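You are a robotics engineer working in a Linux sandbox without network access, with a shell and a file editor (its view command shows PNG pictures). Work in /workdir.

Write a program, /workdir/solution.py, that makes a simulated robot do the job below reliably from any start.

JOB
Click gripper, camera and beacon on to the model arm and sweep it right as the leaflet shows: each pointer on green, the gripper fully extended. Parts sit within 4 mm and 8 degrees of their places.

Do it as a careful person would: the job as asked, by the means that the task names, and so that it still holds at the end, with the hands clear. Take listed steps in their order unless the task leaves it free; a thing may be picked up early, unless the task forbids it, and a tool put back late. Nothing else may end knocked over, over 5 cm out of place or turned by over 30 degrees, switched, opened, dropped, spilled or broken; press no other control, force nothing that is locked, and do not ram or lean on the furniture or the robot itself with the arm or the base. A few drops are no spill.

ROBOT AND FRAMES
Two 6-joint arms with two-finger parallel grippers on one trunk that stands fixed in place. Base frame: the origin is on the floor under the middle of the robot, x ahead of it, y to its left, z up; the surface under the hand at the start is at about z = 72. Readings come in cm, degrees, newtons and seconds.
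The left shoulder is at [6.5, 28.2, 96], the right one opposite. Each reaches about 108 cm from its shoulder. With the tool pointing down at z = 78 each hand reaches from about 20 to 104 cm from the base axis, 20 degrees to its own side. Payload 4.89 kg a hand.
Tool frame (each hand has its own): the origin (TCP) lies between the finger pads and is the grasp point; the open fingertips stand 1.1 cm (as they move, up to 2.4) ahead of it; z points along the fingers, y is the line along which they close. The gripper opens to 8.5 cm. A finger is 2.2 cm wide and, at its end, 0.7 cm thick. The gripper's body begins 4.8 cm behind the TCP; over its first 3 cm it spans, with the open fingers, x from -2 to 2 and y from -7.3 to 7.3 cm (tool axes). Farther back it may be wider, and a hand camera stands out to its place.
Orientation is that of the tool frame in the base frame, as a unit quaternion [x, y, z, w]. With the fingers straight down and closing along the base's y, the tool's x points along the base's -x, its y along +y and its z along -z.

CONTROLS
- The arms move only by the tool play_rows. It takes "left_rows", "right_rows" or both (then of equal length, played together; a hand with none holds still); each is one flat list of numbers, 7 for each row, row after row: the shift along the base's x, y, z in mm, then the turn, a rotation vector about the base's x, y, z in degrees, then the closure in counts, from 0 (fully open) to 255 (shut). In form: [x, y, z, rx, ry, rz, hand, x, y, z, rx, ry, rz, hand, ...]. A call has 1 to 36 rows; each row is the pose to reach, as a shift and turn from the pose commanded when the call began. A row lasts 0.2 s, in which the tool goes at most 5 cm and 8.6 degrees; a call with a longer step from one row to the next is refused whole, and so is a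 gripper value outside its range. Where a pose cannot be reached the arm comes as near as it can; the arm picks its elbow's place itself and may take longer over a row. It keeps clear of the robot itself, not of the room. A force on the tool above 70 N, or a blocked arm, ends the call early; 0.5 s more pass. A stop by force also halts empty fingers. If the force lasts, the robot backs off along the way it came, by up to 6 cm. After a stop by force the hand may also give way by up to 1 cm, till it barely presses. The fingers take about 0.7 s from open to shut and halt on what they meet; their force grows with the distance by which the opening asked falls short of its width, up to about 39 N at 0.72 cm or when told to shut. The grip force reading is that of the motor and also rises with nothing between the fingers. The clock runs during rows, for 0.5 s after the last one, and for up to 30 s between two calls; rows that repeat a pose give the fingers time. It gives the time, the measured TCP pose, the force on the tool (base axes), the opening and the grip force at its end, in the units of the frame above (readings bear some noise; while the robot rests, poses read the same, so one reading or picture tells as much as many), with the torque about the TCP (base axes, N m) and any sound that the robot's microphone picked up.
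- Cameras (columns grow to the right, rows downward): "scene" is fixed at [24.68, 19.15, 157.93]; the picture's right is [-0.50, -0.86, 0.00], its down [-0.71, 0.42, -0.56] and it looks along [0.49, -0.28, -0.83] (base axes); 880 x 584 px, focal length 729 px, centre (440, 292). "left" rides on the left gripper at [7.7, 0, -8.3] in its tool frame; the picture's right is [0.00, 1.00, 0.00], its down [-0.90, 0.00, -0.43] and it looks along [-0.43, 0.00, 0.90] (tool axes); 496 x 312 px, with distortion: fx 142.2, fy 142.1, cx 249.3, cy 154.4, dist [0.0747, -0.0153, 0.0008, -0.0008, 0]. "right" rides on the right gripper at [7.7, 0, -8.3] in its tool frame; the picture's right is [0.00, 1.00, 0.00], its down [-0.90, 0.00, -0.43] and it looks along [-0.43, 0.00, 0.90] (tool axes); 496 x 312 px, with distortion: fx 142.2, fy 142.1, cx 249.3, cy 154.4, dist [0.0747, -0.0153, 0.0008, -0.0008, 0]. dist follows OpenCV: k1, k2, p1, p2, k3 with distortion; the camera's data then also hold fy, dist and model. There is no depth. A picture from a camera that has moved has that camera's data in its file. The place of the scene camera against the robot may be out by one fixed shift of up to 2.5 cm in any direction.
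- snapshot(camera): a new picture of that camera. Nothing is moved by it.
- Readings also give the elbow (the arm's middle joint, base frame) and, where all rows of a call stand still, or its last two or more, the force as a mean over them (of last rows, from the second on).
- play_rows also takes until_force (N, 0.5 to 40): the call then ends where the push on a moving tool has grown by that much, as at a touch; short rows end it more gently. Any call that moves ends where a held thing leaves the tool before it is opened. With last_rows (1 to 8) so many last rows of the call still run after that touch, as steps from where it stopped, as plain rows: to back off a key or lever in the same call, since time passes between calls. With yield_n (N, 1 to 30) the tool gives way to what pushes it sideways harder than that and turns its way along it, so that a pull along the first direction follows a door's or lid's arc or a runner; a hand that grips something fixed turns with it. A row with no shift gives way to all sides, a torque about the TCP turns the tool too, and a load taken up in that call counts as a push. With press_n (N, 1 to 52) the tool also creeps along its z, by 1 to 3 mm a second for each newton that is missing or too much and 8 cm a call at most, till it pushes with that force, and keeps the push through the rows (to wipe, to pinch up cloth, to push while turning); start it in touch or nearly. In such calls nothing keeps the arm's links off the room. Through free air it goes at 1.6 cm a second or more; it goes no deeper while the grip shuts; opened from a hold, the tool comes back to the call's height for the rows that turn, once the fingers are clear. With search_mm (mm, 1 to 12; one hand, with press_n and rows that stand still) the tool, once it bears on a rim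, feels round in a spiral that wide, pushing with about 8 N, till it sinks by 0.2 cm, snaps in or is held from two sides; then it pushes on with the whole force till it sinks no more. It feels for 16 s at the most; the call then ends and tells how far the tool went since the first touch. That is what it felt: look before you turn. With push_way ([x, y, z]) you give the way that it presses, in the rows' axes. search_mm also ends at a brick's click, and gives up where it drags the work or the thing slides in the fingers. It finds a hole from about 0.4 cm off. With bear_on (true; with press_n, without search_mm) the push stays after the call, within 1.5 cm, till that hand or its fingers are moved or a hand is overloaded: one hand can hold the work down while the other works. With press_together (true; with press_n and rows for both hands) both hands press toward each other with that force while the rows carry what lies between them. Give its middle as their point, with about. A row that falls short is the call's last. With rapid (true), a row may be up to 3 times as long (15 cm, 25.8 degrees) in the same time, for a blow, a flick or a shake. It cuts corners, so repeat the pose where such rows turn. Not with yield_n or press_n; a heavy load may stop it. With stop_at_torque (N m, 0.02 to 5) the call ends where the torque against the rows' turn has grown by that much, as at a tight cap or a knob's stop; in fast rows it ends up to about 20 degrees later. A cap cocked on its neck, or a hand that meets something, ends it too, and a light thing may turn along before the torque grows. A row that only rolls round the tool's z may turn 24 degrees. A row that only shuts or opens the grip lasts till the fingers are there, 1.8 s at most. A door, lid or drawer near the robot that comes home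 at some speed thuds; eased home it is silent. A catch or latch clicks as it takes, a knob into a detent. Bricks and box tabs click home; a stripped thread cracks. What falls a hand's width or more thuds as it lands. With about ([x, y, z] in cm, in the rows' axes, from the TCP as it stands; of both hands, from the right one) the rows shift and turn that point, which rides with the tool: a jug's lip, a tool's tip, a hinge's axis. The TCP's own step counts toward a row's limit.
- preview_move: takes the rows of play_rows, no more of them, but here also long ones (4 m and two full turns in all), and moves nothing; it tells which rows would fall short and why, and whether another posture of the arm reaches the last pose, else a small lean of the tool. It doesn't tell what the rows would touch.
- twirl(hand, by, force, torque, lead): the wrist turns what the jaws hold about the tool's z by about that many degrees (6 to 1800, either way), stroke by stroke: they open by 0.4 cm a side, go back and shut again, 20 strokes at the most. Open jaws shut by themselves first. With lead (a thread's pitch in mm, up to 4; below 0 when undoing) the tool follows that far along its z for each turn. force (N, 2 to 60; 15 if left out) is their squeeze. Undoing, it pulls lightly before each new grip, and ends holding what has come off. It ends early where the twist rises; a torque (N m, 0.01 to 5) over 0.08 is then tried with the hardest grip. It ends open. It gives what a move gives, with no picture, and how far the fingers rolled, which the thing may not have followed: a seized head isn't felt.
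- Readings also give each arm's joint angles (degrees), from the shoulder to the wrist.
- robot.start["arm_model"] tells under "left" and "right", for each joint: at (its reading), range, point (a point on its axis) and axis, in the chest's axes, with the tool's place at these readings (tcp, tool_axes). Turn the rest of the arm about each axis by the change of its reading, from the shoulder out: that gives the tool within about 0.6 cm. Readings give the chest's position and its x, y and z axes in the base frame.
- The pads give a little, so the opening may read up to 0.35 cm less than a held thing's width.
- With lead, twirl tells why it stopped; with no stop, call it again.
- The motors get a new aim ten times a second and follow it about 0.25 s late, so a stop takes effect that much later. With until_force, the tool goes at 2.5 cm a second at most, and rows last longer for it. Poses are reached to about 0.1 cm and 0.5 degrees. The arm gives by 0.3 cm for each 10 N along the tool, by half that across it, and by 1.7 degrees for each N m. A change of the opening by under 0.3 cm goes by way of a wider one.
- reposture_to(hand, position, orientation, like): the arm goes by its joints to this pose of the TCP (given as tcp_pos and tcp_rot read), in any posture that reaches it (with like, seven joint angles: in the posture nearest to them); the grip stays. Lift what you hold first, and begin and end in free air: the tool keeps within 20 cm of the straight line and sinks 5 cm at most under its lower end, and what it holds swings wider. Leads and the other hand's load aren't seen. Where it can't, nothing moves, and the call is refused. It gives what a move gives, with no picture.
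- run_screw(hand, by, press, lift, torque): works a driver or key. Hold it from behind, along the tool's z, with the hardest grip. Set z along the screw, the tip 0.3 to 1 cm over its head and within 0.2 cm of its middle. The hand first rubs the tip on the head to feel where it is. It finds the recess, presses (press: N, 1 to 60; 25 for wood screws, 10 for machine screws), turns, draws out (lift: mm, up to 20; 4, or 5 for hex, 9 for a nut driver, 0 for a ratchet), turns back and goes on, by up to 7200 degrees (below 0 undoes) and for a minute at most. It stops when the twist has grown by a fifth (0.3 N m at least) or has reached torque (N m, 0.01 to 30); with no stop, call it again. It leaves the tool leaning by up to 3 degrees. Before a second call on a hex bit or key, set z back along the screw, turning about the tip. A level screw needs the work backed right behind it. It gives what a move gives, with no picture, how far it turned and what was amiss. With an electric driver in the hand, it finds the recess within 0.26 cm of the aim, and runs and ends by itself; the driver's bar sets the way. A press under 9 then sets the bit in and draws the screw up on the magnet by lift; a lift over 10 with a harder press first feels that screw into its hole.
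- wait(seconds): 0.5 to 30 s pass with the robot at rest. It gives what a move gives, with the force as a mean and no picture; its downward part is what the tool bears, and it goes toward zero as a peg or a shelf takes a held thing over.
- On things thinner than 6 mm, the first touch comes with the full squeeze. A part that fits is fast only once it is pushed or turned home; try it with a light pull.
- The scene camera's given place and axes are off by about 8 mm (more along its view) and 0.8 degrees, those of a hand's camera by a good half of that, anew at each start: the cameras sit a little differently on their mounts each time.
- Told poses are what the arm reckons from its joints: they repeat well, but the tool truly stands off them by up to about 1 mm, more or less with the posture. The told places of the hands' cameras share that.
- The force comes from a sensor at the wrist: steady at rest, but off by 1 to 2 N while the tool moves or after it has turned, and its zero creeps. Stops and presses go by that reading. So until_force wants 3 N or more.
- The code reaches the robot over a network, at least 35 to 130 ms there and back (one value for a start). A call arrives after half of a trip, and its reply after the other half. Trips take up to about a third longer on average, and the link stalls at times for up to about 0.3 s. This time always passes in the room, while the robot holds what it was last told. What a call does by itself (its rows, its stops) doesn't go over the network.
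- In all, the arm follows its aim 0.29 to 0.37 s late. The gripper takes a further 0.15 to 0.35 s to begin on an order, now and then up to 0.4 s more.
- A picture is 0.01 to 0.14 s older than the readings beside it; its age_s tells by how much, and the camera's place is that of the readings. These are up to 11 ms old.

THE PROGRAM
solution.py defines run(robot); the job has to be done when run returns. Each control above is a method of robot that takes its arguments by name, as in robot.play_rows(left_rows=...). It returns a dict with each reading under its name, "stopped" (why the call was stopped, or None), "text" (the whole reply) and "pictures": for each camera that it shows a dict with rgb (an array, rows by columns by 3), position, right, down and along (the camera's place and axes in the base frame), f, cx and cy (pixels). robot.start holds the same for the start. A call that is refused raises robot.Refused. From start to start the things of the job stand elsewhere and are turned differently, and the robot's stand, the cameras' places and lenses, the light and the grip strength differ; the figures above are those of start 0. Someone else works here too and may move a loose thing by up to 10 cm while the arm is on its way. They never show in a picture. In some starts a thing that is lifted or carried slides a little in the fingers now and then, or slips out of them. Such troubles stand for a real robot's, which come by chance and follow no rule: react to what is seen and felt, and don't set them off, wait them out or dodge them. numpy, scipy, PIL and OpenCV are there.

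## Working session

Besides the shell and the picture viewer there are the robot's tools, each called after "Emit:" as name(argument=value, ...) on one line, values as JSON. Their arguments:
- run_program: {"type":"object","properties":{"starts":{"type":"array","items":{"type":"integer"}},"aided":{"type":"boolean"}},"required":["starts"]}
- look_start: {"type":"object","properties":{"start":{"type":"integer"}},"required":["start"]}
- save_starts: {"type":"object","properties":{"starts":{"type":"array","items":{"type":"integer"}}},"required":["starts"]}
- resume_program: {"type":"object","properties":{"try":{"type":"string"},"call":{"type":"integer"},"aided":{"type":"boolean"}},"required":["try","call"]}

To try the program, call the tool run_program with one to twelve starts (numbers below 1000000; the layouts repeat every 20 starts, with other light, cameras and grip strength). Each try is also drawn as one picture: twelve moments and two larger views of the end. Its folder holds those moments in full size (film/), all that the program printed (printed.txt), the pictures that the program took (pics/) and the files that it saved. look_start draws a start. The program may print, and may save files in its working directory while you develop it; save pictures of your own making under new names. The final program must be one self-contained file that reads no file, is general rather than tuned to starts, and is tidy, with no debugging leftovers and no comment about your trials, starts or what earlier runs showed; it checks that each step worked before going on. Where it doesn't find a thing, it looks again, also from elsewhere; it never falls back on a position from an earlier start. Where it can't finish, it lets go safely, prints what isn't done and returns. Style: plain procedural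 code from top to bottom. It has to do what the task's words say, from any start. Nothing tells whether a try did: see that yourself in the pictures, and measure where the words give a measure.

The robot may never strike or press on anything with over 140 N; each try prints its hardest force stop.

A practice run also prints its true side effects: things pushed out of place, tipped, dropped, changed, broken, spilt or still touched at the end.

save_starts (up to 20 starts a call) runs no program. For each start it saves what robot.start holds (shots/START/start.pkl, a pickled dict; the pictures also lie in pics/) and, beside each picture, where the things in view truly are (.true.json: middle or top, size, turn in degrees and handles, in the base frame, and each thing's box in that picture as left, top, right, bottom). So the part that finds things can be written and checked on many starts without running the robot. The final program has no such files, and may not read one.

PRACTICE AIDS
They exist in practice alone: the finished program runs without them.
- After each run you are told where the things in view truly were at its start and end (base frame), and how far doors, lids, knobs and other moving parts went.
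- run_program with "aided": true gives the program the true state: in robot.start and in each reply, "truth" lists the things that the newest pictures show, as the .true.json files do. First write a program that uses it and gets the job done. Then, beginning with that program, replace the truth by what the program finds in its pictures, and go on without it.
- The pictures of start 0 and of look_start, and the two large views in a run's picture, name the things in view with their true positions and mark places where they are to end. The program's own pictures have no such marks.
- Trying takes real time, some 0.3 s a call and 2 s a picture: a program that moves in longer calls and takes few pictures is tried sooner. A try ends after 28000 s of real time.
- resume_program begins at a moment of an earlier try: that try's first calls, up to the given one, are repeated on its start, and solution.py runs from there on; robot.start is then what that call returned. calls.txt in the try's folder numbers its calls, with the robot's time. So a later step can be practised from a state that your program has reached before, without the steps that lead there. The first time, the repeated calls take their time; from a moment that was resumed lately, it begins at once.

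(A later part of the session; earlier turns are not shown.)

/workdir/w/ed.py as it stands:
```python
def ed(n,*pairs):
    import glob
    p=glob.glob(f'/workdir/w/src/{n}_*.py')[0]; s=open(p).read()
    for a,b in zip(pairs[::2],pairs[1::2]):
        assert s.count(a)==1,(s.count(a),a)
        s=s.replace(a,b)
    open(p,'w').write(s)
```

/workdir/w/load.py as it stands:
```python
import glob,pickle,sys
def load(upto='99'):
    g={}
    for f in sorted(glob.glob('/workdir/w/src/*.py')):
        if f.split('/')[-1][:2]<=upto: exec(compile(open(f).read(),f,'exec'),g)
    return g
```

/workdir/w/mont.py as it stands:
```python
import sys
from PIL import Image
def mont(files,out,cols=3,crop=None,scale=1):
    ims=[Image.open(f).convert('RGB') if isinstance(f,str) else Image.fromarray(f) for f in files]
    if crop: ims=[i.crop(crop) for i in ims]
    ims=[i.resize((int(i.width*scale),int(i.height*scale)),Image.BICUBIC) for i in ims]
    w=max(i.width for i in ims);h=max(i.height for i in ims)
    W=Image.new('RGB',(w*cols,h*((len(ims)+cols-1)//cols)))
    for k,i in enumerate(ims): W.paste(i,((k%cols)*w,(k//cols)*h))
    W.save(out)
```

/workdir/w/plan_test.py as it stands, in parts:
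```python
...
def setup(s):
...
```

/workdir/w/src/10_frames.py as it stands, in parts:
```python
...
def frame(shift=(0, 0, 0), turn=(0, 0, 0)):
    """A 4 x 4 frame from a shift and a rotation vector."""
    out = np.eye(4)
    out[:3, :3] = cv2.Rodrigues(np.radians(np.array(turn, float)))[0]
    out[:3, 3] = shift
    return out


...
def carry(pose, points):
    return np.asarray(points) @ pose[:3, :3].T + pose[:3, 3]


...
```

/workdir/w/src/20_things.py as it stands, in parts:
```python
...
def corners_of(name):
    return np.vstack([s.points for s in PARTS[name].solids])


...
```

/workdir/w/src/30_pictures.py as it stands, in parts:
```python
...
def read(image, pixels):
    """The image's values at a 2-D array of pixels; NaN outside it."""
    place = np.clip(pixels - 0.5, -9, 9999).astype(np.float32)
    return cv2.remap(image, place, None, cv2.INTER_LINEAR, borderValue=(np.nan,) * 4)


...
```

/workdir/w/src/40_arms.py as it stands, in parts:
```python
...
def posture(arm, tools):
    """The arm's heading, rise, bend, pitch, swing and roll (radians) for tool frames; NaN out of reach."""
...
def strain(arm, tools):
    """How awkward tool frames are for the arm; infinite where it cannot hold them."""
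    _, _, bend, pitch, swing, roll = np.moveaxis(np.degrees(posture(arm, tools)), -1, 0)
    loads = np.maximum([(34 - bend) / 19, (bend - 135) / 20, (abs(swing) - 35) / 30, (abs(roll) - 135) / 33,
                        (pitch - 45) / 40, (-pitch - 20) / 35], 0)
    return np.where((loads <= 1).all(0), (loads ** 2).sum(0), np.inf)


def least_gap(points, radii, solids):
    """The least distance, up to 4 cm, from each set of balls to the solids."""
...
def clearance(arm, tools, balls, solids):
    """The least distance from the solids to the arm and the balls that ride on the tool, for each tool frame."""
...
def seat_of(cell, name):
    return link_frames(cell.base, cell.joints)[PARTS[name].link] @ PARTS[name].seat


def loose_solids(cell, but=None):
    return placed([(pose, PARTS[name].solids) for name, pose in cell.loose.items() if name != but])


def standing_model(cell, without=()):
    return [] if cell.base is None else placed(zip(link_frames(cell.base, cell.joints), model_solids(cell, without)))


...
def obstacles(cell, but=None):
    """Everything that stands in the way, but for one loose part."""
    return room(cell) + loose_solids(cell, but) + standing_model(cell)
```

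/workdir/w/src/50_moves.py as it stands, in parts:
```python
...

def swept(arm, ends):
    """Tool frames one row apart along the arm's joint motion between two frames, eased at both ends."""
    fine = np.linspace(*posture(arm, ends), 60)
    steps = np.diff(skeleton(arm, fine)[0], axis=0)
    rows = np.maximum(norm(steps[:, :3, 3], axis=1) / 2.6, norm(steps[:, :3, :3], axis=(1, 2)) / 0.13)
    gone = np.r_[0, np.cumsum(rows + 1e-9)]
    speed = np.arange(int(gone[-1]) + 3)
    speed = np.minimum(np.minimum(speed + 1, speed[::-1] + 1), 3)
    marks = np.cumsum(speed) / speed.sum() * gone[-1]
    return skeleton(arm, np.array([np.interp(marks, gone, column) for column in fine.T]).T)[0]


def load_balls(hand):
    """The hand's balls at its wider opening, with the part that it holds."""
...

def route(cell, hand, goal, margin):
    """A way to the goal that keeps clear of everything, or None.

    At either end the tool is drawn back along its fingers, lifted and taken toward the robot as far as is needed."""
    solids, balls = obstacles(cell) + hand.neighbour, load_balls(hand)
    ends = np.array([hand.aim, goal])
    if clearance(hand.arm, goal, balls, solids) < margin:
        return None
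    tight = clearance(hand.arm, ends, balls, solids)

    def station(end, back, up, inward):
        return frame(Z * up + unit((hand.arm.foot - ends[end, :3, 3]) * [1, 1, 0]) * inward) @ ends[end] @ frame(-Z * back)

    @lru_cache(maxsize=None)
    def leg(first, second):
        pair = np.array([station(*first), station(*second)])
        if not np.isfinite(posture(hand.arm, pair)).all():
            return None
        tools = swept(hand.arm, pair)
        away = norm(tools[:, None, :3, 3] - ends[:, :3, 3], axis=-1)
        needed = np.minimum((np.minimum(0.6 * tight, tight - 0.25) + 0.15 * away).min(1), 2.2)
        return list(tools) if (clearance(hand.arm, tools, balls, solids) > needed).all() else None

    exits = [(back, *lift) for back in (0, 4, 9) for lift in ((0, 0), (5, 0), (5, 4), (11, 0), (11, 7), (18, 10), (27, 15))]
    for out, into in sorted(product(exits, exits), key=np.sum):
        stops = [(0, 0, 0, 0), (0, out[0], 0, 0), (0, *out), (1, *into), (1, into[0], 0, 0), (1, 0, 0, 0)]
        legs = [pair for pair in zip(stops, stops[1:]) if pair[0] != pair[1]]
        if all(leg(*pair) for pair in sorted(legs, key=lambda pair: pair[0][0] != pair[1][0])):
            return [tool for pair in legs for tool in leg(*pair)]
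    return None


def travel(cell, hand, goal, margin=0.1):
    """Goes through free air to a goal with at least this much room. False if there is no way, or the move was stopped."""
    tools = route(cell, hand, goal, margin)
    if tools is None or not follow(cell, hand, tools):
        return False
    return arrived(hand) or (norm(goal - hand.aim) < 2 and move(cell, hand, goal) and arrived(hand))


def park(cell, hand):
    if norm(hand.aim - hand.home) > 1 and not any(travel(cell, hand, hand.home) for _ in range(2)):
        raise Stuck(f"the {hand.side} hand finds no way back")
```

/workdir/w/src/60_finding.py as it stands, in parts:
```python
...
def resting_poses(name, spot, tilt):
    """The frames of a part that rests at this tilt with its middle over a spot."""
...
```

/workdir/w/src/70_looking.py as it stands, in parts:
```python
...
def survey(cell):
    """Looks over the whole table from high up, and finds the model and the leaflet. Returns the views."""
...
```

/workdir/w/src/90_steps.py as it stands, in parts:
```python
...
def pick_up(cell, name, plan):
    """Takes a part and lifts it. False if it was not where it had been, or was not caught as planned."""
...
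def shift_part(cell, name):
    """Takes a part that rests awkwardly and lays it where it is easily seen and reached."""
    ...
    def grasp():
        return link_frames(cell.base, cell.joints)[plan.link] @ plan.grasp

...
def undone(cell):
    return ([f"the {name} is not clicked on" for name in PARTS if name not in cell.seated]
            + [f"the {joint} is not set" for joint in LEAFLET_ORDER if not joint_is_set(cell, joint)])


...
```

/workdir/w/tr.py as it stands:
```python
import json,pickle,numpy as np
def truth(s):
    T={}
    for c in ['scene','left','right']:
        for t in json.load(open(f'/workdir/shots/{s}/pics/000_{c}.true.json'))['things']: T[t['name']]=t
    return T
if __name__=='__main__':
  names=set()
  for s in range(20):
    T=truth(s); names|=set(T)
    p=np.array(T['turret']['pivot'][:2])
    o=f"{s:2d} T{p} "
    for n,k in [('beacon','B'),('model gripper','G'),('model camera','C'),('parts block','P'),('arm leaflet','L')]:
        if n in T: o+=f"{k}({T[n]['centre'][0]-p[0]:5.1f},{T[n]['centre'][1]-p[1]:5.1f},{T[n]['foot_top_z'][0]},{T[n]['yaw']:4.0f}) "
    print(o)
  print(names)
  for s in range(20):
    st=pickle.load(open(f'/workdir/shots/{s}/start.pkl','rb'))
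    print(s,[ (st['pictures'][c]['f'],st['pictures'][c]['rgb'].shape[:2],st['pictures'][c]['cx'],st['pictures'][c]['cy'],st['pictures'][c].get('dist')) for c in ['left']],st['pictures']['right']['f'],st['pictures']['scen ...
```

```bash
cd /workdir/w; cat plan_test.py; cat truth.txt | head -30; ls ../shots | head -30
```

```text
from rp import *
import pickle,time,sys
from tr import truth
g=load('99'); G=SimpleNamespace(**g)
LEAF={17:(96.9,17.1,-75),19:(102.2,-.8,-102),4:(98.9,11,-73),6:(111.1,28,-90)}
def setup(s):
    st=pickle.load(open(f'/workdir/shots/{s}/start.pkl','rb')); T=truth(s)
    cell=G.begin(SimpleNamespace(start=st)); p=T['turret']['pivot']; cell.base=G.frame((p[0],p[1],72))
    L=LEAF.get(s) or ((*T['arm leaflet']['centre'][:2],T['arm leaflet']['yaw']) if 'arm leaflet' in T else (p[0]+26,p[1]+24,-90))
    pose=G.frame((L[0],L[1],72),G.Z*(L[2]+90))@G.frame((-9.65,0,0))
    side = [(-0.8, 0, 0), G.LEAFLET_TOP + (-0.4, 0, 0.8), G.LEAFLET_TOP + (7, 0, 0.8), (20.5, 0, 0)]
    cell.leaflet=[G.solid('white',G.carry(pose,[c+G.Y*e for c in side for e in(-24,24)]))]
    for n,k in zip(G.PARTS,['model gripper','model camera','beacon']):
        cell.loose[n]=G.frame(T[k]['centre'][:2]+[72],G.Z*T[k]['yaw'])
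    if s==17: cell.loose['beacon']=G.frame((69.01,14.87,73.19),G.Z*30)@G.spin(G.Y,91)
    cell.hands['left'].calibrated=True
    return cell
def desc(h,t):
    a=np.degrees(G.posture(h.arm,t)); return f"b{a[2]:.0f}/p{a[3]:.0f}/s{a[4]:.0f}/r{a[5]:.0f}"
if __name__=='__main__':
  g['free_spots']=lambda cell,name:[np.array([cell.base[0,3]-16,y,72]) for y in(0,-8,8)]
  for s in map(int,sys.argv[1:]):
    cell=setup(s); t=time.time(); order=G.part_order(cell); o=f'{s} '
    for n in order:
        for k in range(2):
            pl=G.plan_seating(cell,n,cell.loose[n]); d=pl is not None
            pl=pl or G.plan_standing(cell,n)
            if not pl: o+='NONE'; break
            cell.hand=pl.hand; pl.hand.calibrated=True
            o+=f"| {n[0]}{'' if d else '*'} {pl.hand.side[0]} w{pl.width} bite{G.covered(pl.grasp,pl.width,G.PARTS[n].band,G.PARTS[n].face):.2f} tilt{np.degrees(np.arccos(-pl.grasp[2,2])):.0f} {desc(pl.hand,pl.target@pl.turn@pl.grasp)} "
            if d: del cell.loose[n]; cell.seated.append(n); break
            cell.loose[n]=pl.target@pl.turn
    o+=f' {time.time()-t:.1f}s\n   '; t=time.time()
    for j in G.LEAFLET_ORDER:
        while not G.joint_is_set(cell,j):
            try: pl=G.plan_stroke(cell,j)
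            except G.Stuck as e: o+=str(e); cell.joints=G.with_joint(cell,G.JOINTS.index(j),G.GOAL[G.JOINTS.index(j)]).joints; break
            cell.hand=pl.hand; pl.hand.calibrated=True
            z=(G.link_frames(cell.base,cell.joints)[pl.link]@pl.grasp)[:3,2]
            cell.joints=G.with_joint(cell,G.JOINTS.index(j),pl.end).joints
            o+=f"| {j[:2]}>{pl.end:.0f} {pl.hand.side[0]} {np.round(z,1)} "
    print(o,f'{time.time()-t:.1f}s',flush=True)
0 L [64.18, 30.78, 98.16] R [59.45, -20.5, 102.14] cam [ 24.68  19.15 157.93] 729.4 [-0.01, 0.02, 96.01]
     beacon {'centre': [61.7, 14.3, 73.9], 'size': [2.3, 2.3, 3.8], 'yaw': -30.0, 'tilt': 0, 'foot_top_z': [72.0, 75.8]}
     model gripper {'centre': [62.5, 3.1, 74.2], 'size': [2.2, 3.0, 4.4], 'yaw': -49.0, 'tilt': 0, 'foot_top_z': [72.0, 76.4]}
     model camera {'centre': [77.6, 5.2, 73.9], 'size': [2.2, 2.0, 3.8], 'yaw': 107.0, 'tilt': 0, 'foot_top_z': [72.0, 75.8]}
     turret {'centre': [72.5, -13.7, 81.0], 'axis': [0.0, 0.0, 1.0], 'pivot': [72.5, -13.7, 78.0], 'now': -45.0, 'shut_open': [-45.0, 0.0]}
     upper arm {'centre': [77.8, -8.4, 82.5], 'axis': [0.71, -0.71, 0.0], 'pivot': [72.5, -13.7, 82.5], 'now': -90.0, 'shut_open': [-90.0, 45.0]}
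     slide {'centre': [85.2, -1.0, 86.9], 'axis': [0.0, 0.0, 1.0], 'now': -0.0, 'shut_open': [0.0, 3.0]}
     forearm {'centre': [84.0, -2.2, 82.5], 'axis': [0.71, -0.71, 0.0], 'pivot': [79.2, -7.0, 82.5], 'now': -0.0, 'shut_open': [0.0, 110.0]}
     wrist {'centre': [85.8, -0.4, 84.7], 'axis': [0.71, -0.71, 0.0], 'pivot': [85.2, -1.0, 82.5], 'now': 90.0, 'shut_open': [-30.0, 90.0]}
     parts block {'centre': [74.6, 2.9, 72.6], 'size': [11.0, 5.0, 1.2], 'yaw': -75.0, 'tilt': 0, 'foot_top_z': [72.0, 73.2]}
     arm leaflet {'centre': [96.9, 9.8, 85.3], 'size': [42.0, 19.3, 26.5], 'yaw': -75.0, 'tilt': 0, 'foot_top_z': [72.0, 98.5]}
1 L [51.34, 39.71, 102.84] R [67.85, -13.11, 98.54] cam [ 56.21  59.73 158.17] 757.0 [-0.0, -0.01, 96.01]
     beacon {'centre': [76.1, 21.6, 73.9], 'size': [2.3, 2.3, 3.8], 'yaw': 85.0, 'tilt': 0, 'foot_top_z': [72.0, 75.8]}
     model gripper {'centre': [63.3, 12.9, 74.2], 'size': [2.2, 3.0, 4.4], 'yaw': 27.0, 'tilt': 0, 'foot_top_z': [72.0, 76.4]}
     model camera {'centre': [71.2, 26.0, 73.9], 'size': [2.2, 2.0, 3.8], 'yaw': -16.0, 'tilt': 0, 'foot_top_z': [72.0, 75.8]}
     turret {'centre': [67.5, 1.3, 81.0], 'axis': [0.0, 0.0, 1.0], 'pivot': [67.5, 1.3, 78.0], 'now': -45.0, 'shut_open': [-45.0, 0.0]}
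     upper arm {'centre': [72.8, 6.6, 82.5], 'axis': [0.71, -0.71, 0.0], 'pivot': [67.5, 1.3, 82.5], 'now': -90.0, 'shut_open': [-90.0, 45.0]}
     slide {'centre': [80.2, 14.0, 86.9], 'axis': [0.0, 0.0, 1.0], 'now': -0.0, 'shut_open': [0.0, 3.0]}
     forearm {'centre': [79.0, 12.8, 82.5], 'axis': [0.71, -0.71, 0.0], 'pivot': [74.2, 8.0, 82.5], 'now': -0.0, 'shut_open': [0.0, 110.0]}
     wrist {'centre': [80.8, 14.6, 84.7], 'axis': [0.71, -0.71, 0.0], 'pivot': [80.2, 14.0, 82.5], 'now': 90.0, 'shut_open': [-30.0, 90.0]}
     parts block {'centre': [63.5, 27.3, 72.6], 'size': [11.0, 5.0, 1.2], 'yaw': -90.0, 'tilt': 0, 'foot_top_z': [72.0, 73.2]}
2 L [58.64, 33.96, 108.5] R [68.11, -19.95, 101.28] cam [ -9.28 112.14 173.95] 802.3 [0.0, -0.01, 96.01]
     beacon {'centre': [76.1, 17.7, 73.9], 'size': [2.3, 2.3, 3.8], 'yaw': -165.0, 'tilt': 0, 'foot_top_z': [72.0, 75.8]}
     model gripper {'centre': [83.4, 10.4, 74.2], 'size': [2.2, 3.0, 4.4], 'yaw': 97.0, 'tilt': 0, 'foot_top_z': [72.0, 76.4]}
     model camera {'centre': [64.8, 10.6, 73.9], 'size': [2.2, 2.0, 3.8], 'yaw': 53.0, 'tilt': 0, 'foot_top_z': [72.0, 75.8]}
     turret {'centre': [77.5, -3.7, 81.0], 'axis': [0.0, 0.0, 1.0], 'pivot': [77.5, -3.7, 78.0], 'now': -45.0, 'shut_open': [-45.0, 0.0]}
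     upper arm {'centre': [82.8, 1.6, 82.5], 'axis': [0.71, -0.71, 0.0], 'pivot': [77.5, -3.7, 82.5], 'now': -90.0, 'shut_open': [-90.0, 45.0]}
     slide {'centre': [90.2, 9.0, 86.9], 'axis': [0.0, 0.0, 1.0], 'now': -0.0, 'shut_open': [0.0, 3.0]}
     forearm {'centre': [89.0, 7.8, 82.5], 'axis': [0.71, -0.71, 0.0], 'pivot': [84.2, 3.0, 82.5], 'now': -0.0, 'shut_open': [0.0, 110.0]}
     parts block {'centre': [62.7, 17.1, 72.6], 'size': [11.0, 5.0, 1.2], 'yaw': -87.0, 'tilt': 0, 'foot_top_z': [72.0, 73.2]}
0
1
10
11
12
13
14
15
16
17
18
19
2
3
4
5
6
7
8
9
```

View /workdir/start0/pics/000_scene.png

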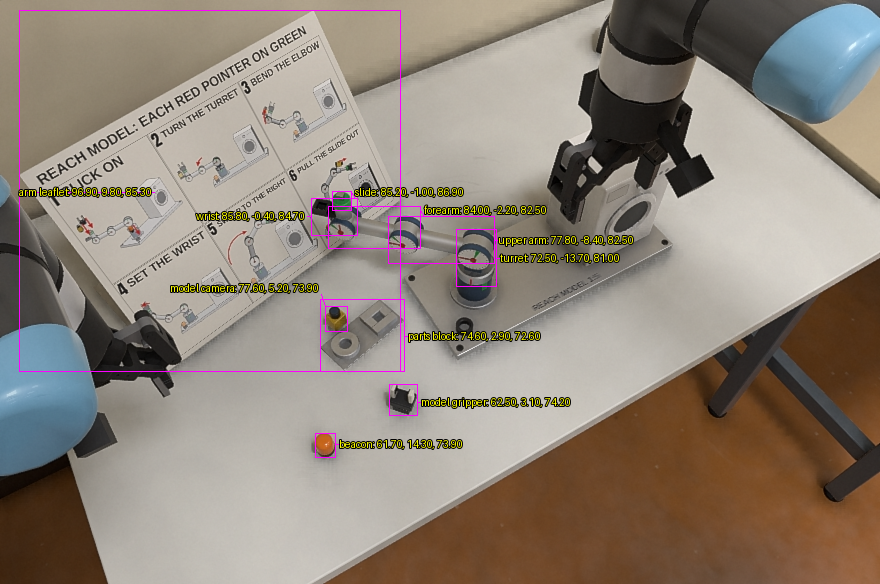

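```bash
cd /workdir/w; grep -E "^[0-9]|parts block|beacon|model g|model c" truth.txt | cut -c1-140 | awk '{ if ($1 ~ /^[0-9]+$/) print $1; else print }' | sed "s/'size.*'yaw'/yaw/; s/, 'foot_top.*//" | paste -sd' ' | sed 's/ \([0-9]\+\)      /\n\1 /g' | sed "s/{'centre': //g; s/      / /g" | cut -c1-260; ls ../runs
```

```text
0 beacon [61.7, 14.3, 73.9], yaw: -30.0, 'tilt':
0 model gripper [62.5, 3.1, 74.2], yaw: -49.0, 'tilt':
0 model camera [77.6, 5.2, 73.9], yaw: 107.0, 'tilt':
0 parts block [74.6, 2.9, 72.6], yaw: -75.0, 'tilt': 0
1 beacon [76.1, 21.6, 73.9], yaw: 85.0, 'tilt':
0 model gripper [63.3, 12.9, 74.2], yaw: 27.0, 'tilt':
0 model camera [71.2, 26.0, 73.9], yaw: -16.0, 'tilt':
0 parts block [63.5, 27.3, 72.6], yaw: -90.0, 'tilt': 0
2 beacon [76.1, 17.7, 73.9], yaw: -165.0, 'tilt':
0 model gripper [83.4, 10.4, 74.2], yaw: 97.0, 'tilt':
0 model camera [64.8, 10.6, 73.9], yaw: 53.0, 'tilt':
0 parts block [62.7, 17.1, 72.6], yaw: -87.0, 'tilt': 0
3 beacon [77.3, 15.2, 73.9], yaw: -132.0, 'tilt':
0 model gripper [62.9, -0.3, 74.2], yaw: 5.0, 'tilt':
0 model camera [74.3, 10.2, 73.9], yaw: -150.0, 'tilt':
0 parts block [68.5, 12.3, 72.6], yaw: -90.0, 'tilt': 0
4 beacon [70.3, 19.6, 74.1], yaw: -115.0, 'tilt':
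0 model gripper [68.7, -0.7, 74.2], yaw: 49.0, 'tilt':
0 model camera [75.0, 7.4, 73.9], yaw: -88.0, 'tilt':
0 parts block [69.0, 16.9, 72.6], yaw: -115.0, 'tilt': 0
5 beacon [66.3, 26.3, 73.9], yaw: 91.0, 'tilt':
0 model gripper [61.1, -4.0, 74.2], yaw: 44.0, 'tilt':
0 model camera [75.2, 7.9, 73.9], yaw: -95.0, 'tilt':
0 parts block [73.5, 22.3, 72.6], yaw: -90.0, 'tilt': 0
6 beacon [91.8, 21.6, 73.9], yaw: 26.0, 'tilt':
0 model gripper [65.5, 7.8, 74.2], yaw: -165.0, 'tilt':
0 model camera [72.5, 26.4, 73.9], yaw: 145.0, 'tilt':
0 parts block [68.5, 26.8, 72.6], yaw: -103.0, 'tilt': 0
7 beacon [78.6, 12.3, 73.9], yaw: 128.0, 'tilt':
0 model gripper [71.3, -8.6, 74.2], yaw: -149.0, 'tilt':
0 model camera [67.8, 8.5, 73.9], yaw: 66.0, 'tilt':
0 parts block [63.5, 7.3, 72.6], yaw: -90.0, 'tilt': 0
8 beacon [66.6, 30.2, 73.9], yaw: 115.0, 'tilt':
0 model gripper [60.1, -3.5, 74.2], yaw: -148.0, 'tilt':
0 model camera [63.3, 18.7, 73.9], yaw: 44.0, 'tilt':
0 parts block [68.5, 17.3, 72.6], yaw: -90.0, 'tilt': 0
9 beacon [84.1, 8.8, 73.9], yaw: 59.0, 'tilt':
0 model gripper [62.8, 1.7, 74.2], yaw: -14.0, 'tilt':
0 model camera [75.1, 7.7, 73.9], yaw: 153.0, 'tilt':
0 parts block [68.5, 12.3, 72.6], yaw: -90.0, 'tilt': 0
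10 beacon [69.0, 31.0, 73.9], yaw: -3.0, 'tilt':
0 model gripper [75.4, 7.7, 74.2], yaw: -113.0, 'tilt':
0 model camera [80.7, 15.0, 73.9], yaw: 124.0, 'tilt':
0 parts block [73.5, 22.3, 72.6], yaw: -90.0, 'tilt': 0
11 beacon [76.2, 19.7, 73.9], yaw: -144.0, 'tilt':
0 model gripper [56.0, -16.0, 74.2], yaw: -1.0, 'tilt':
0 model camera [67.4, -1.5, 73.9], yaw: 104.0, 'tilt':
0 parts block [69.6, 4.9, 72.6], yaw: -82.0, 'tilt': 0
12 beacon [60.3, 31.2, 73.9], yaw: 144.0, 'tilt':
0 model gripper [56.5, 19.2, 74.2], yaw: -156.0, 'tilt':
0 model camera [61.3, 24.1, 73.9], yaw: -157.0, 'tilt':
0 parts block [68.5, 27.3, 72.6], yaw: -90.0, 'tilt': 0
13 beacon [83.1, 29.2, 73.9], yaw: -36.0, 'tilt':
0 model gripper [60.6, 2.2, 74.2], yaw: 97.0, 'tilt':
0 model camera [78.5, 19.9, 73.9], yaw: -79.0, 'tilt':
0 parts block [73.5, 27.3, 72.6], yaw: -90.0, 'tilt': 0
14 beacon [53.5, 21.9, 73.9], yaw: 48.0, 'tilt':
0 model gripper [59.9, 9.6, 74.2], yaw: -139.0, 'tilt':
0 model camera [73.0, 13.2, 73.9], yaw: -20.0, 'tilt':
0 parts block [72.6, 19.3, 72.6], yaw: -121.0, 'tilt': 0
15 beacon [72.0, 14.0, 73.9], yaw: -20.0, 'tilt':
0 model gripper [47.9, -16.1, 74.2], yaw: 157.0, 'tilt':
0 model camera [58.6, 2.5, 73.9], yaw: 13.0, 'tilt':
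0 parts block [63.5, 12.3, 72.6], yaw: -90.0, 'tilt': 0
16 beacon [76.5, 23.7, 73.9], yaw: -138.0, 'tilt':
0 model gripper [63.2, 7.6, 74.2], yaw: 41.0, 'tilt':
0 model camera [65.2, 24.9, 73.9], yaw: -174.0, 'tilt':
0 parts block [62.1, 23.2, 72.6], yaw: -58.0, 'tilt': 0
17 beacon [70.7, 15.9, 73.1], yaw: -42.0, 'tilt':
94 model gripper [73.4, -1.2, 74.2], yaw: -118.0, 'tilt':
0 model camera [74.6, 3.7, 73.9], yaw: 99.0, 'tilt':
0 parts block [64.2, 8.1, 72.6], yaw: -91.0, 'tilt': 0
18 beacon [70.3, 28.6, 73.9], yaw: 47.0, 'tilt':
0 model gripper [61.3, 12.2, 74.2], yaw: -154.0, 'tilt':
0 model camera [81.2, 14.8, 73.9], yaw: 3.0, 'tilt':
0 parts block [77.3, 13.8, 72.6], yaw: -109.0, 'tilt': 0
19 beacon [80.9, 14.3, 73.9], yaw: 143.0, 'tilt':
0 model gripper [59.3, -16.8, 74.2], yaw: 69.0, 'tilt':
0 model camera [77.8, -4.8, 73.9], yaw: 165.0, 'tilt':
0 parts block [73.5, 2.3, 72.6], yaw: -90.0, 'tilt': 0
002_start8
003_start9
004_start9
005_start9
006_start1
007_start1
008_start1
009_start1
010_start9
011_start0
012_start17
012_start19
012_start4
012_start6
013_start1
014_start1
015_start1
016_start0
016_start17
016_start19
016_start4
017_start0
017_start17
017_start19
017_start4
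```

```bash
cd /workdir/w; cp -r src src_017; python - <<'E'
from ed import ed
s=open('src/50_moves.py').read()
a=s.index('def route('); b=s.index('def travel(')
new='''def route(cell, hand, goal, margin):
    """A way to the goal that keeps clear of everything, or None.

    From both ends detours grow by steps back along the fingers, upward and aside, until two of them can be joined."""
    solids, balls = obstacles(cell) + hand.neighbour, load_balls(hand)
    ends = np.array([hand.aim, goal])
    if clearance(hand.arm, goal, balls, solids) < margin:
        return None
    tight = clearance(hand.arm, ends, balls, solids)

    def is_clear(first, second):
        tools = swept(hand.arm, first, second)
        away = norm(tools[:, None, :3, 3] - ends[:, :3, 3], axis=-1)
        needed = np.minimum((np.minimum(0.6 * tight, tight - 0.25) + 0.15 * away).min(1), 2.2)
        return (clearance(hand.arm, tools, balls, solids) > needed).all()

    if not np.isfinite(tight).all():
        return None
    if is_clear(*ends):
        return list(swept(hand.arm, *ends))
    detours = [[[end]] for end in ends]
    for turn in range(500):
        stem = detours[turn % 2][cell.random.integers(len(detours[turn % 2]))]
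        back, up, ahead, aside = cell.random.normal(0, cell.random.uniform(1, 9), 4)
        step = np.array([ahead, aside, 0]) * min(turn / 30, 1) + Z * abs(up)
        tip = frame(step) @ stem[-1] @ frame(-Z * max(back, 0), cell.random.normal(0, turn / 50, 3))
        if np.isfinite(strain(hand.arm, tip)) and is_clear(stem[-1], tip):
            detours[turn % 2].append(stem + [tip])
            for other in sorted(detours[1 - turn % 2], key=lambda stops: norm(stops[-1] - tip) - stops[-1][2, 3])[:2]:
                if is_clear(tip, other[-1]):
                    stops = (stem + [tip] + other[::-1])[::1 - 2 * (turn % 2)]
                    return [tool for leg in zip(stops, stops[1:]) for tool in swept(hand.arm, *leg)]
    return None


'''
open('src/50_moves.py','w').write(s[:a]+new+s[b:])
ed(50,'def swept(arm, ends):','def swept(arm, start, end):','np.linspace(*posture(arm, ends), 60)','np.linspace(posture(arm, start), posture(arm, end), 60)')
E
cat > dbg3.py <<'E'
from rp import *
import time,pickle,sys
g=load('99'); G=SimpleNamespace(**g)
for f in sys.argv[1:]:
  for n,solids,balls,arm,a,b in pickle.load(open(f,'rb')):
    g['obstacles']=lambda c:solids; g['load_balls']=lambda h:balls
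    for seed in range(8):
      t=time.time(); r=G.route(SimpleNamespace(random=np.random.default_rng(seed)),SimpleNamespace(arm=arm,aim=a,neighbour=[]),b,0.1); print(n,r and len(r),round(time.time()-t,2),end='; ')
    print()
E
python dbg3.py c17.pkl c19.pkl
```

```text
102 41 0.37; 102 49 0.29; 102 48 0.31; 102 37 0.14; 102 52 0.22; 102 33 0.19; 102 47 0.13; 102 43 0.35; 
169 None 8.83; 169 68 1.05; 169 71 8.31; 169 57 0.9; 169 None 7.0; 169 74 1.36; 169 76 6.53; 169 None 9.26; 
```

```bash
cd /workdir/w; cat > dry.py <<'E'
"""kinematic dry run of the whole program with perfect perception"""
from rp import *
import pickle,time,sys,traceback
from plan_test import setup,g,G
from scipy.spatial.transform import Rotation as R
cases=[]
def install(cell,log):
    def follow(cell,hand,tools,**k):
        tools=list(tools); log['rows']+=len(tools)+1; log['calls']+=1+len(tools)//26
        hand.aim=hand.tool=tools[-1]; op=8.53-0.0336*hand.closure
        hand.opening=max(op,log.get('w',0)) if hand.closure>250 else op
        cell.reply={'heard':'snap','stopped':None}
        if not np.isfinite(G.posture(hand.arm,np.array(tools))).all(): log['o']+=' UNREACH '
        return True
    g['follow']=follow
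    def snap(cell,hand): log['calls']+=1; return SimpleNamespace(told=hand.tool@hand.mount)
    g['snapshot']=snap
    g['fit_model']=lambda *a:True
    def mount(cell,hand,v): hand.calibrated=True; return True
    g['fit_mount']=mount
    g['fit_part']=lambda cell,name,pose,*a:(pose,.8)
    g['fit_hold']=lambda *a:None
    g['find_spots']=lambda cell,name,v:[cell.loose[name][:3,3]]
    g['fit_resting']=lambda cell,name,s,v:(cell.loose[name],.8)
    g['find_model']=lambda *a:True
    g['find_leaflet']=lambda *a:None
    g['take_stock']=lambda cell:(G.park(cell,cell.hands['right']),G.survey(cell))
    def spots(cell,name):
        pts=np.array([(x,y,72.) for x in range(50,70,3) for y in range(-20,21,4)])
        gaps=G.least_gap(pts[:,None]+G.Z*1.1,3,G.standing_model(cell)+G.loose_solids(cell,name)+cell.leaflet)
        sc=np.minimum(gaps,3.5)-np.linalg.norm(pts[:,:2]-(62,0),axis=1)/8; out=[]
        for _ in range(5):
            out.append(pts[sc.argmax()]); sc[np.linalg.norm(pts-out[-1],axis=1)<7]=-99
        return out
    g['free_spots']=spots
    def pick(cell,n,pl):
        log['w']=pl.width; r=G.pick_up(cell,n,pl); log['o']+=f"{n[0]}{pl.hand.side[0]}{np.degrees(np.arccos(-pl.grasp[2,2])):.0f}{'' if r else '!'} "; return r
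    g['pick_up']=pick
    def stroke(cell,j,pl):
        log['w']=pl.width; G.stroke(cell,j,pl); log['o']+=f"{j[:2]}{pl.hand.side[0]}>{pl.end:.0f} "
    g['stroke']=stroke
    def shift(cell,n):
        log['w']=2; log['o']+='SHIFT '; G.shift_part(cell,n)
    g['shift_part']=shift
    def route(cell,hand,goal,m):
        t=time.process_time(); r=G.route(cell,hand,goal,m); t=time.process_time()-t; log['rt']+=t
        if t>1 or (r is None and m<1):
            log['o']+=f"[{'FAIL' if r is None else 'slow'} {t:.1f} m{m}] "
            cases.append((log['s'],G.obstacles(cell)+hand.neighbour,G.load_balls(hand),hand.arm,hand.aim,goal))
        return r
    g['route']=route
if __name__=='__main__':
  mode=sys.argv[1]
  for s in map(int,sys.argv[2:]):
    cell=setup(s%20); log=dict(rows=0,calls=0,o='',rt=0,s=s); install(cell,log); t=time.process_time(); rng=np.random.default_rng(s); cell.random=np.random.default_rng(s)
    if mode=='drop':
        for n in G.PARTS:
            while True:
                c=cell.loose[n][:3,3] if rng.random()<.4 else G.seat_of(cell,n)[:3,3]
                spot=np.r_[c[:2]+rng.normal(0,4,2),72]; ps=G.resting_poses(n,spot,rng.choice([0,90,90,90,90,180] if n!='beacon' else [0,90,90]))
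                p=ps[rng.integers(len(ps))]
                if abs(p[2,2])<.5 and min(abs(p[2,0]),abs(p[2,1]))>.3: continue
                if G.least_gap(G.carry(p,G.corners_of(n)),0,G.standing_model(cell)+G.loose_solids(cell,n)+cell.leaflet)>.05: break
            cell.loose[n]=p; log['o']+=f"{n[0]}@{(p[:2,3]-cell.base[:2,3]).round()}/{np.degrees(np.arccos(p[2,2])):.0f} "
    try: g['work'](cell); g['clear_hands'](cell)
    except G.Stuck as e: log['o']+='STUCK '+str(e)
    print(s,log['o'],G.undone(cell),'rows',log['rows'],'calls',log['calls'],'cpu %.0f route %.0f'%(time.process_time()-t,log['rt']),flush=True)
    pickle.dump(cases,open(f'cases_{mode}_{sys.argv[2]}.pkl','wb'))
E
export OMP_NUM_THREADS=1 OPENBLAS_NUM_THREADS=1; (python dry.py plain 0 1 2 3 4 5 6 7 8 9 > p1.txt 2>&1 &) ; python dry.py plain 10 11 12 13 14 15 16 17 18 19 > p2.txt 2>&1; sleep 20; cat p1.txt p2.txt
```

```text
0 gl8 cl12 bl4 tul>0 ell>45 wrl>45 shr>105 slr>3  [] rows 2199 calls 252 cpu 17 route 6
1 gl0 cl4 bl4 tul>0 ell>45 wrl>45 shl>58 shl>105 slr>3  [] rows 2727 calls 283 cpu 15 route 8
2 gl25 cl12 bl4 tul>0 ell>45 wrl>45 shr>105 slr>3  [] rows 2154 calls 244 cpu 13 route 4
3 gl8 cl12 bl4 tul>0 ell>45 wrl>45 shr>105 slr>3  [] rows 2107 calls 242 cpu 14 route 5
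4 gl8 cl12 bl4 tul>0 ell>45 wrl>45 shr>105 slr>3  [] rows 2181 calls 248 cpu 15 route 6
5 gl8 cl12 bl4 tul>0 ell>45 wrl>45 shr>105 slr>3  [] rows 2178 calls 245 cpu 14 route 4
6 gl8 cl12 bl4 tul>0 ell>45 wrl>45 shr>105 slr>3  [] rows 2128 calls 245 cpu 13 route 5
7 gl25 cl4 bl4 tul>0 ell>45 [slow 1.5 m2.5] wrl>45 shr>105 [slow 1.8 m2.5] slr>3  [] rows 2465 calls 259 cpu 17 route 9
8 gl4 cl4 bl4 tul>0 ell>45 wrl>45 [slow 1.1 m0.1] shr>105 slr>3  [] rows 2284 calls 251 cpu 14 route 7
9 gl8 cl12 bl4 tul>0 ell>45 wrl>45 shr>105 slr>3  [] rows 2123 calls 243 cpu 14 route 5
10 gl8 cl12 bl4 tul>0 ell>45 wrl>45 shr>105 slr>3  [] rows 2134 calls 244 cpu 15 route 5
11 gl16 cr4 bl4 tul>0 ell>45 wrl>45 shr>105 slr>3  [] rows 2378 calls 257 cpu 13 route 6
12 gl0 cl4 bl4 tul>0 ell>45 wrl>45 shl>58 shl>105 [slow 1.5 m0.1] slr>3  [] rows 2487 calls 269 cpu 14 route 8
13 gl4 cl8 bl4 tul>0 ell>45 wrl>45 shl>58 shl>105 slr>3  [] rows 2452 calls 268 cpu 14 route 6
14 gl0 cl0 bl4 tul>0 ell>45 wrl>45 shr>105 slr>3  [] rows 2211 calls 248 cpu 11 route 5
15 gl12 cl4 bl4 tul>0 ell>45 wrl>45 shr>105 slr>3  [] rows 2356 calls 256 cpu 13 route 7
16 gl8 cl12 bl4 tul>0 ell>45 wrl>45 shr>105 slr>3  [] rows 2142 calls 242 cpu 14 route 4
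17 gl25 cl12 bl60 tul>0 ell>45 wrl>45 shr>105 slr>3  [] rows 2121 calls 244 cpu 14 route 5
18 gl0 cl12 bl4 tul>0 ell>45 wrl>45 shr>105 slr>3  [] rows 2194 calls 246 cpu 12 route 5
19 gr8 cr12 bl4 tul>0 ell>45 [slow 6.0 m2.5] wrl>45 shr>105 slr>3  [] rows 2321 calls 254 cpu 19 route 12
```

```bash
cd /workdir/w; export OMP_NUM_THREADS=1 OPENBLAS_NUM_THREADS=1; (timeout 550 python dry.py drop $(seq 20 34) > p1.txt 2>&1 &) ; timeout 550 python dry.py drop $(seq 35 49) > p2.txt 2>&1; sleep 20; cat p1.txt p2.txt | cut -c1-420
```

```text
20 g@[-6. 24.]/90 c@[13. 14.]/90 b@[-7. 27.]/90 SHIFT SHIFT SHIFT SHIFT SHIFT SHIFT SHIFT SHIFT SHIFT SHIFT SHIFT SHIFT SHIFT SHIFT SHIFT SHIFT STUCK the gripper does not click on ['the gripper is not clicked on', 'the camera is not clicked on', 'the beacon is not clicked on', 'the turret is not set', 'the elbow is not set', 'the wrist is not set', 'the shoulder is not set', 'the slide is not set'] rows 2494 calls 28
21 g@[10. 10.]/180 c@[ 7. 25.]/180 b@[11. 15.]/90 SHIFT STUCK no hand can get at the gripper ['the gripper is not clicked on', 'the camera is not clicked on', 'the beacon is not clicked on', 'the turret is not set', 'the elbow is not set', 'the wrist is not set', 'the shoulder is not set', 'the slide is not set'] rows 148 calls 20 cpu 4 route 1
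22 g@[ 2. 17.]/90 c@[-18.  19.]/90 b@[-8. 13.]/0 SHIFT [FAIL 6.9 m0.1] gl25! [FAIL 5.6 m0.1] gl25! [FAIL 5.8 m0.1] gl25! SHIFT SHIFT SHIFT SHIFT SHIFT SHIFT SHIFT SHIFT SHIFT SHIFT SHIFT SHIFT STUCK the gripper does not click on ['the gripper is not clicked on', 'the camera is not clicked on', 'the beacon is not clicked on', 'the turret is not set', 'the elbow is not set', 'the wrist is not set', 'the shoulder is not
23 g@[13. 11.]/90 c@[ 8. 19.]/90 b@[11. 27.]/0 SHIFT STUCK no hand can get at the gripper ['the gripper is not clicked on', 'the camera is not clicked on', 'the beacon is not clicked on', 'the turret is not set', 'the elbow is not set', 'the wrist is not set', 'the shoulder is not set', 'the slide is not set'] rows 147 calls 21 cpu 5 route 1
24 g@[13. 16.]/90 c@[-1. 30.]/90 b@[-9.  1.]/90 SHIFT SHIFT SHIFT SHIFT SHIFT SHIFT SHIFT SHIFT SHIFT SHIFT SHIFT SHIFT SHIFT SHIFT SHIFT SHIFT STUCK the gripper does not click on ['the gripper is not clicked on', 'the camera is not clicked on', 'the beacon is not clicked on', 'the turret is not set', 'the elbow is not set', 'the wrist is not set', 'the shoulder is not set', 'the slide is not set'] rows 2513 calls 28
25 g@[-19.   1.]/90 c@[-2. 10.]/180 b@[-10.  27.]/0 SHIFT SHIFT SHIFT [slow 2.0 m2.5] SHIFT SHIFT SHIFT SHIFT SHIFT SHIFT SHIFT SHIFT SHIFT SHIFT SHIFT SHIFT SHIFT STUCK the gripper does not click on ['the gripper is not clicked on', 'the camera is not clicked on', 'the beacon is not clicked on', 'the turret is not set', 'the elbow is not set', 'the wrist is not set', 'the shoulder is not set', 'the slide is not set'
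26 g@[ 2. 18.]/90 c@[15. 14.]/90 b@[-9. -2.]/90 SHIFT SHIFT SHIFT SHIFT SHIFT SHIFT SHIFT SHIFT SHIFT SHIFT SHIFT SHIFT SHIFT SHIFT SHIFT SHIFT STUCK the gripper does not click on ['the gripper is not clicked on', 'the camera is not clicked on', 'the beacon is not clicked on', 'the turret is not set', 'the elbow is not set', 'the wrist is not set', 'the shoulder is not set', 'the slide is not set'] rows 2414 calls 28
27 g@[12. 12.]/180 c@[-3. 24.]/90 b@[ 8. 34.]/0 SHIFT STUCK no hand can get at the gripper ['the gripper is not clicked on', 'the camera is not clicked on', 'the beacon is not clicked on', 'the turret is not set', 'the elbow is not set', 'the wrist is not set', 'the shoulder is not set', 'the slide is not set'] rows 133 calls 20 cpu 3 route 0
28 g@[11. 17.]/180 c@[-8. 37.]/180 b@[-15.  43.]/0 SHIFT SHIFT SHIFT SHIFT SHIFT SHIFT SHIFT SHIFT SHIFT SHIFT SHIFT SHIFT SHIFT SHIFT SHIFT SHIFT STUCK the gripper does not click on ['the gripper is not clicked on', 'the camera is not clicked on', 'the beacon is not clicked on', 'the turret is not set', 'the elbow is not set', 'the wrist is not set', 'the shoulder is not set', 'the slide is not set'] rows 2564 calls
29 g@[-11.  17.]/0 c@[-0. 20.]/0 b@[-16.   6.]/90 gl8 cl12 SHIFT bl35 tul>0 ell>45 wrl>45 shr>105 slr>3  [] rows 2303 calls 260 cpu 16 route 5
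30 g@[ 2. 10.]/90 c@[ 5. 26.]/90 b@[-12.  38.]/90 SHIFT SHIFT SHIFT SHIFT SHIFT SHIFT SHIFT SHIFT SHIFT SHIFT SHIFT SHIFT SHIFT SHIFT SHIFT SHIFT STUCK the gripper does not click on ['the gripper is not clicked on', 'the camera is not clicked on', 'the beacon is not clicked on', 'the turret is not set', 'the elbow is not set', 'the wrist is not set', 'the shoulder is not set', 'the slide is not set'] rows 2440 calls 
31 g@[14. 15.]/0 c@[9. 8.]/90 b@[ 6. 40.]/90 SHIFT STUCK no hand can get at the gripper ['the gripper is not clicked on', 'the camera is not clicked on', 'the beacon is not clicked on', 'the turret is not set', 'the elbow is not set', 'the wrist is not set', 'the shoulder is not set', 'the slide is not set'] rows 148 calls 21 cpu 4 route 0
32 g@[ 7. 19.]/90 c@[11. 12.]/180 b@[-12.  26.]/90 SHIFT SHIFT SHIFT SHIFT SHIFT SHIFT SHIFT SHIFT SHIFT SHIFT SHIFT SHIFT SHIFT SHIFT SHIFT SHIFT STUCK the gripper does not click on ['the gripper is not clicked on', 'the camera is not clicked on', 'the beacon is not clicked on', 'the turret is not set', 'the elbow is not set', 'the wrist is not set', 'the shoulder is not set', 'the slide is not set'] rows 2457 calls
33 g@[-17.  -3.]/90 c@[-5. 20.]/180 b@[ 2. 31.]/90 SHIFT SHIFT SHIFT SHIFT SHIFT SHIFT SHIFT SHIFT SHIFT SHIFT SHIFT SHIFT SHIFT SHIFT SHIFT SHIFT STUCK the gripper does not click on ['the gripper is not clicked on', 'the camera is not clicked on', 'the beacon is not clicked on', 'the turret is not set', 'the elbow is not set', 'the wrist is not set', 'the shoulder is not set', 'the slide is not set'] rows 2574 calls
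34 g@[12. 14.]/90 c@[12. 11.]/0 b@[-21.  26.]/90 SHIFT SHIFT SHIFT SHIFT SHIFT SHIFT SHIFT SHIFT SHIFT SHIFT SHIFT SHIFT SHIFT SHIFT SHIFT SHIFT STUCK the gripper does not click on ['the gripper is not clicked on', 'the camera is not clicked on', 'the beacon is not clicked on', 'the turret is not set', 'the elbow is not set', 'the wrist is not set', 'the shoulder is not set', 'the slide is not set'] rows 2437 calls 2
35 g@[15. 14.]/180 c@[-14.  18.]/90 b@[ 6. 35.]/90 SHIFT STUCK no hand can get at the gripper ['the gripper is not clicked on', 'the camera is not clicked on', 'the beacon is not clicked on', 'the turret is not set', 'the elbow is not set', 'the wrist is not set', 'the shoulder is not set', 'the slide is not set'] rows 176 calls 21 cpu 4 route 1
36 g@[-15.  10.]/180 c@[-12.  32.]/0 b@[-10.  11.]/0 SHIFT SHIFT SHIFT SHIFT SHIFT SHIFT SHIFT SHIFT SHIFT SHIFT SHIFT SHIFT SHIFT SHIFT SHIFT SHIFT STUCK the gripper does not click on ['the gripper is not clicked on', 'the camera is not clicked on', 'the beacon is not clicked on', 'the turret is not set', 'the elbow is not set', 'the wrist is not set', 'the shoulder is not set', 'the slide is not set'] rows 2416 cal
37 g@[11.  7.]/180 c@[10. 11.]/90 b@[-6. 25.]/90 SHIFT SHIFT SHIFT SHIFT SHIFT SHIFT SHIFT SHIFT SHIFT SHIFT SHIFT SHIFT SHIFT SHIFT SHIFT SHIFT STUCK the gripper does not click on ['the gripper is not clicked on', 'the camera is not clicked on', 'the beacon is not clicked on', 'the turret is not set', 'the elbow is not set', 'the wrist is not set', 'the shoulder is not set', 'the slide is not set'] rows 2823 calls 3
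38 g@[-5. 20.]/90 c@[ 2. 18.]/90 b@[ 0. 10.]/0 SHIFT SHIFT SHIFT SHIFT SHIFT SHIFT SHIFT SHIFT SHIFT SHIFT SHIFT SHIFT SHIFT SHIFT SHIFT SHIFT STUCK the gripper does not click on ['the gripper is not clicked on', 'the camera is not clicked on', 'the beacon is not clicked on', 'the turret is not set', 'the elbow is not set', 'the wrist is not set', 'the shoulder is not set', 'the slide is not set'] rows 2560 calls 288
39 g@[-24.  15.]/180 c@[11. 16.]/90 b@[ 1. 41.]/90 SHIFT SHIFT SHIFT SHIFT SHIFT SHIFT SHIFT SHIFT SHIFT SHIFT SHIFT SHIFT SHIFT SHIFT SHIFT SHIFT STUCK the gripper does not click on ['the gripper is not clicked on', 'the camera is not clicked on', 'the beacon is not clicked on', 'the turret is not set', 'the elbow is not set', 'the wrist is not set', 'the shoulder is not set', 'the slide is not set'] rows 2390 calls
40 g@[ 8. 10.]/0 c@[11. 13.]/0 b@[-15.  26.]/90 SHIFT STUCK no hand can get at the gripper ['the gripper is not clicked on', 'the camera is not clicked on', 'the beacon is not clicked on', 'the turret is not set', 'the elbow is not set', 'the wrist is not set', 'the shoulder is not set', 'the slide is not set'] rows 151 calls 21 cpu 6 route 0
41 g@[10. 11.]/90 c@[ 9. 23.]/90 b@[ 8. 18.]/90 gl60 cl35 cl4 bl25 tul>0 ell>45 wrl>45 shl>58 shl>105 slr>3  [] rows 2929 calls 304 cpu 15 route 7
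42 g@[ 9. 16.]/0 c@[11. 17.]/90 b@[-5. 11.]/90 SHIFT gl8 cl47 cl12 SHIFT bl35 tul>0 ell>45 wrl>45 shr>105 slr>3  [] rows 2780 calls 305 cpu 19 route 4
43 g@[-11.  12.]/90 c@[ 3. 24.]/90 b@[-3. 29.]/90 gr60 gr4 SHIFT [FAIL 6.4 m0.1] cr25! [FAIL 4.4 m0.1] cr25! [FAIL 4.0 m0.1] cr25! SHIFT SHIFT cr35 cr8 bl35 tul>0 ell>45 wrl>45 shr>105 slr>3  [] rows 3200 calls 356 cpu 53 route 19
44 g@[-3. 14.]/0 c@[ 5. 20.]/0 b@[-6. 29.]/90 gl8 cl12 bl35 tul>0 ell>45 wrl>45 shr>105 slr>3  [] rows 2158 calls 250 cpu 13 route 4
45 g@[-15.  -1.]/90 c@[12. 21.]/0 b@[-13.  30.]/90 SHIFT gl25 cl12 bl60 tul>0 ell>45 wrl>45 shr>105 slr>3  [] rows 2284 calls 260 cpu 13 route 4
46 g@[17. 10.]/90 c@[17. 16.]/0 b@[10. 26.]/0 SHIFT STUCK no hand can get at the gripper ['the gripper is not clicked on', 'the camera is not clicked on', 'the beacon is not clicked on', 'the turret is not set', 'the elbow is not set', 'the wrist is not set', 'the shoulder is not set', 'the slide is not set'] rows 148 calls 21 cpu 4 route 1
47 g@[13.  5.]/0 c@[11. 15.]/180 b@[-1. 12.]/0 SHIFT STUCK no hand can get at the gripper ['the gripper is not clicked on', 'the camera is not clicked on', 'the beacon is not clicked on', 'the turret is not set', 'the elbow is not set', 'the wrist is not set', 'the shoulder is not set', 'the slide is not set'] rows 331 calls 37 cpu 5 route 1
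48 g@[ 9. 16.]/0 c@[-12.  26.]/90 b@[ 4. 40.]/90 gl25 cl35 cl4 bl60 tul>0 ell>45 wrl>45 shr>105 slr>3  [] rows 2340 calls 266 cpu 15 route 5
49 g@[-5. 15.]/90 c@[ 7. 14.]/0 b@[16. 26.]/0 SHIFT SHIFT SHIFT SHIFT SHIFT SHIFT SHIFT SHIFT SHIFT SHIFT SHIFT SHIFT SHIFT SHIFT SHIFT SHIFT STUCK the gripper does not click on ['the gripper is not clicked on', 'the camera is not clicked on', 'the beacon is not clicked on', 'the turret is not set', 'the elbow is not set', 'the wrist is not set', 'the shoulder is not set', 'the slide is not set'] rows 2450 calls 286 
```

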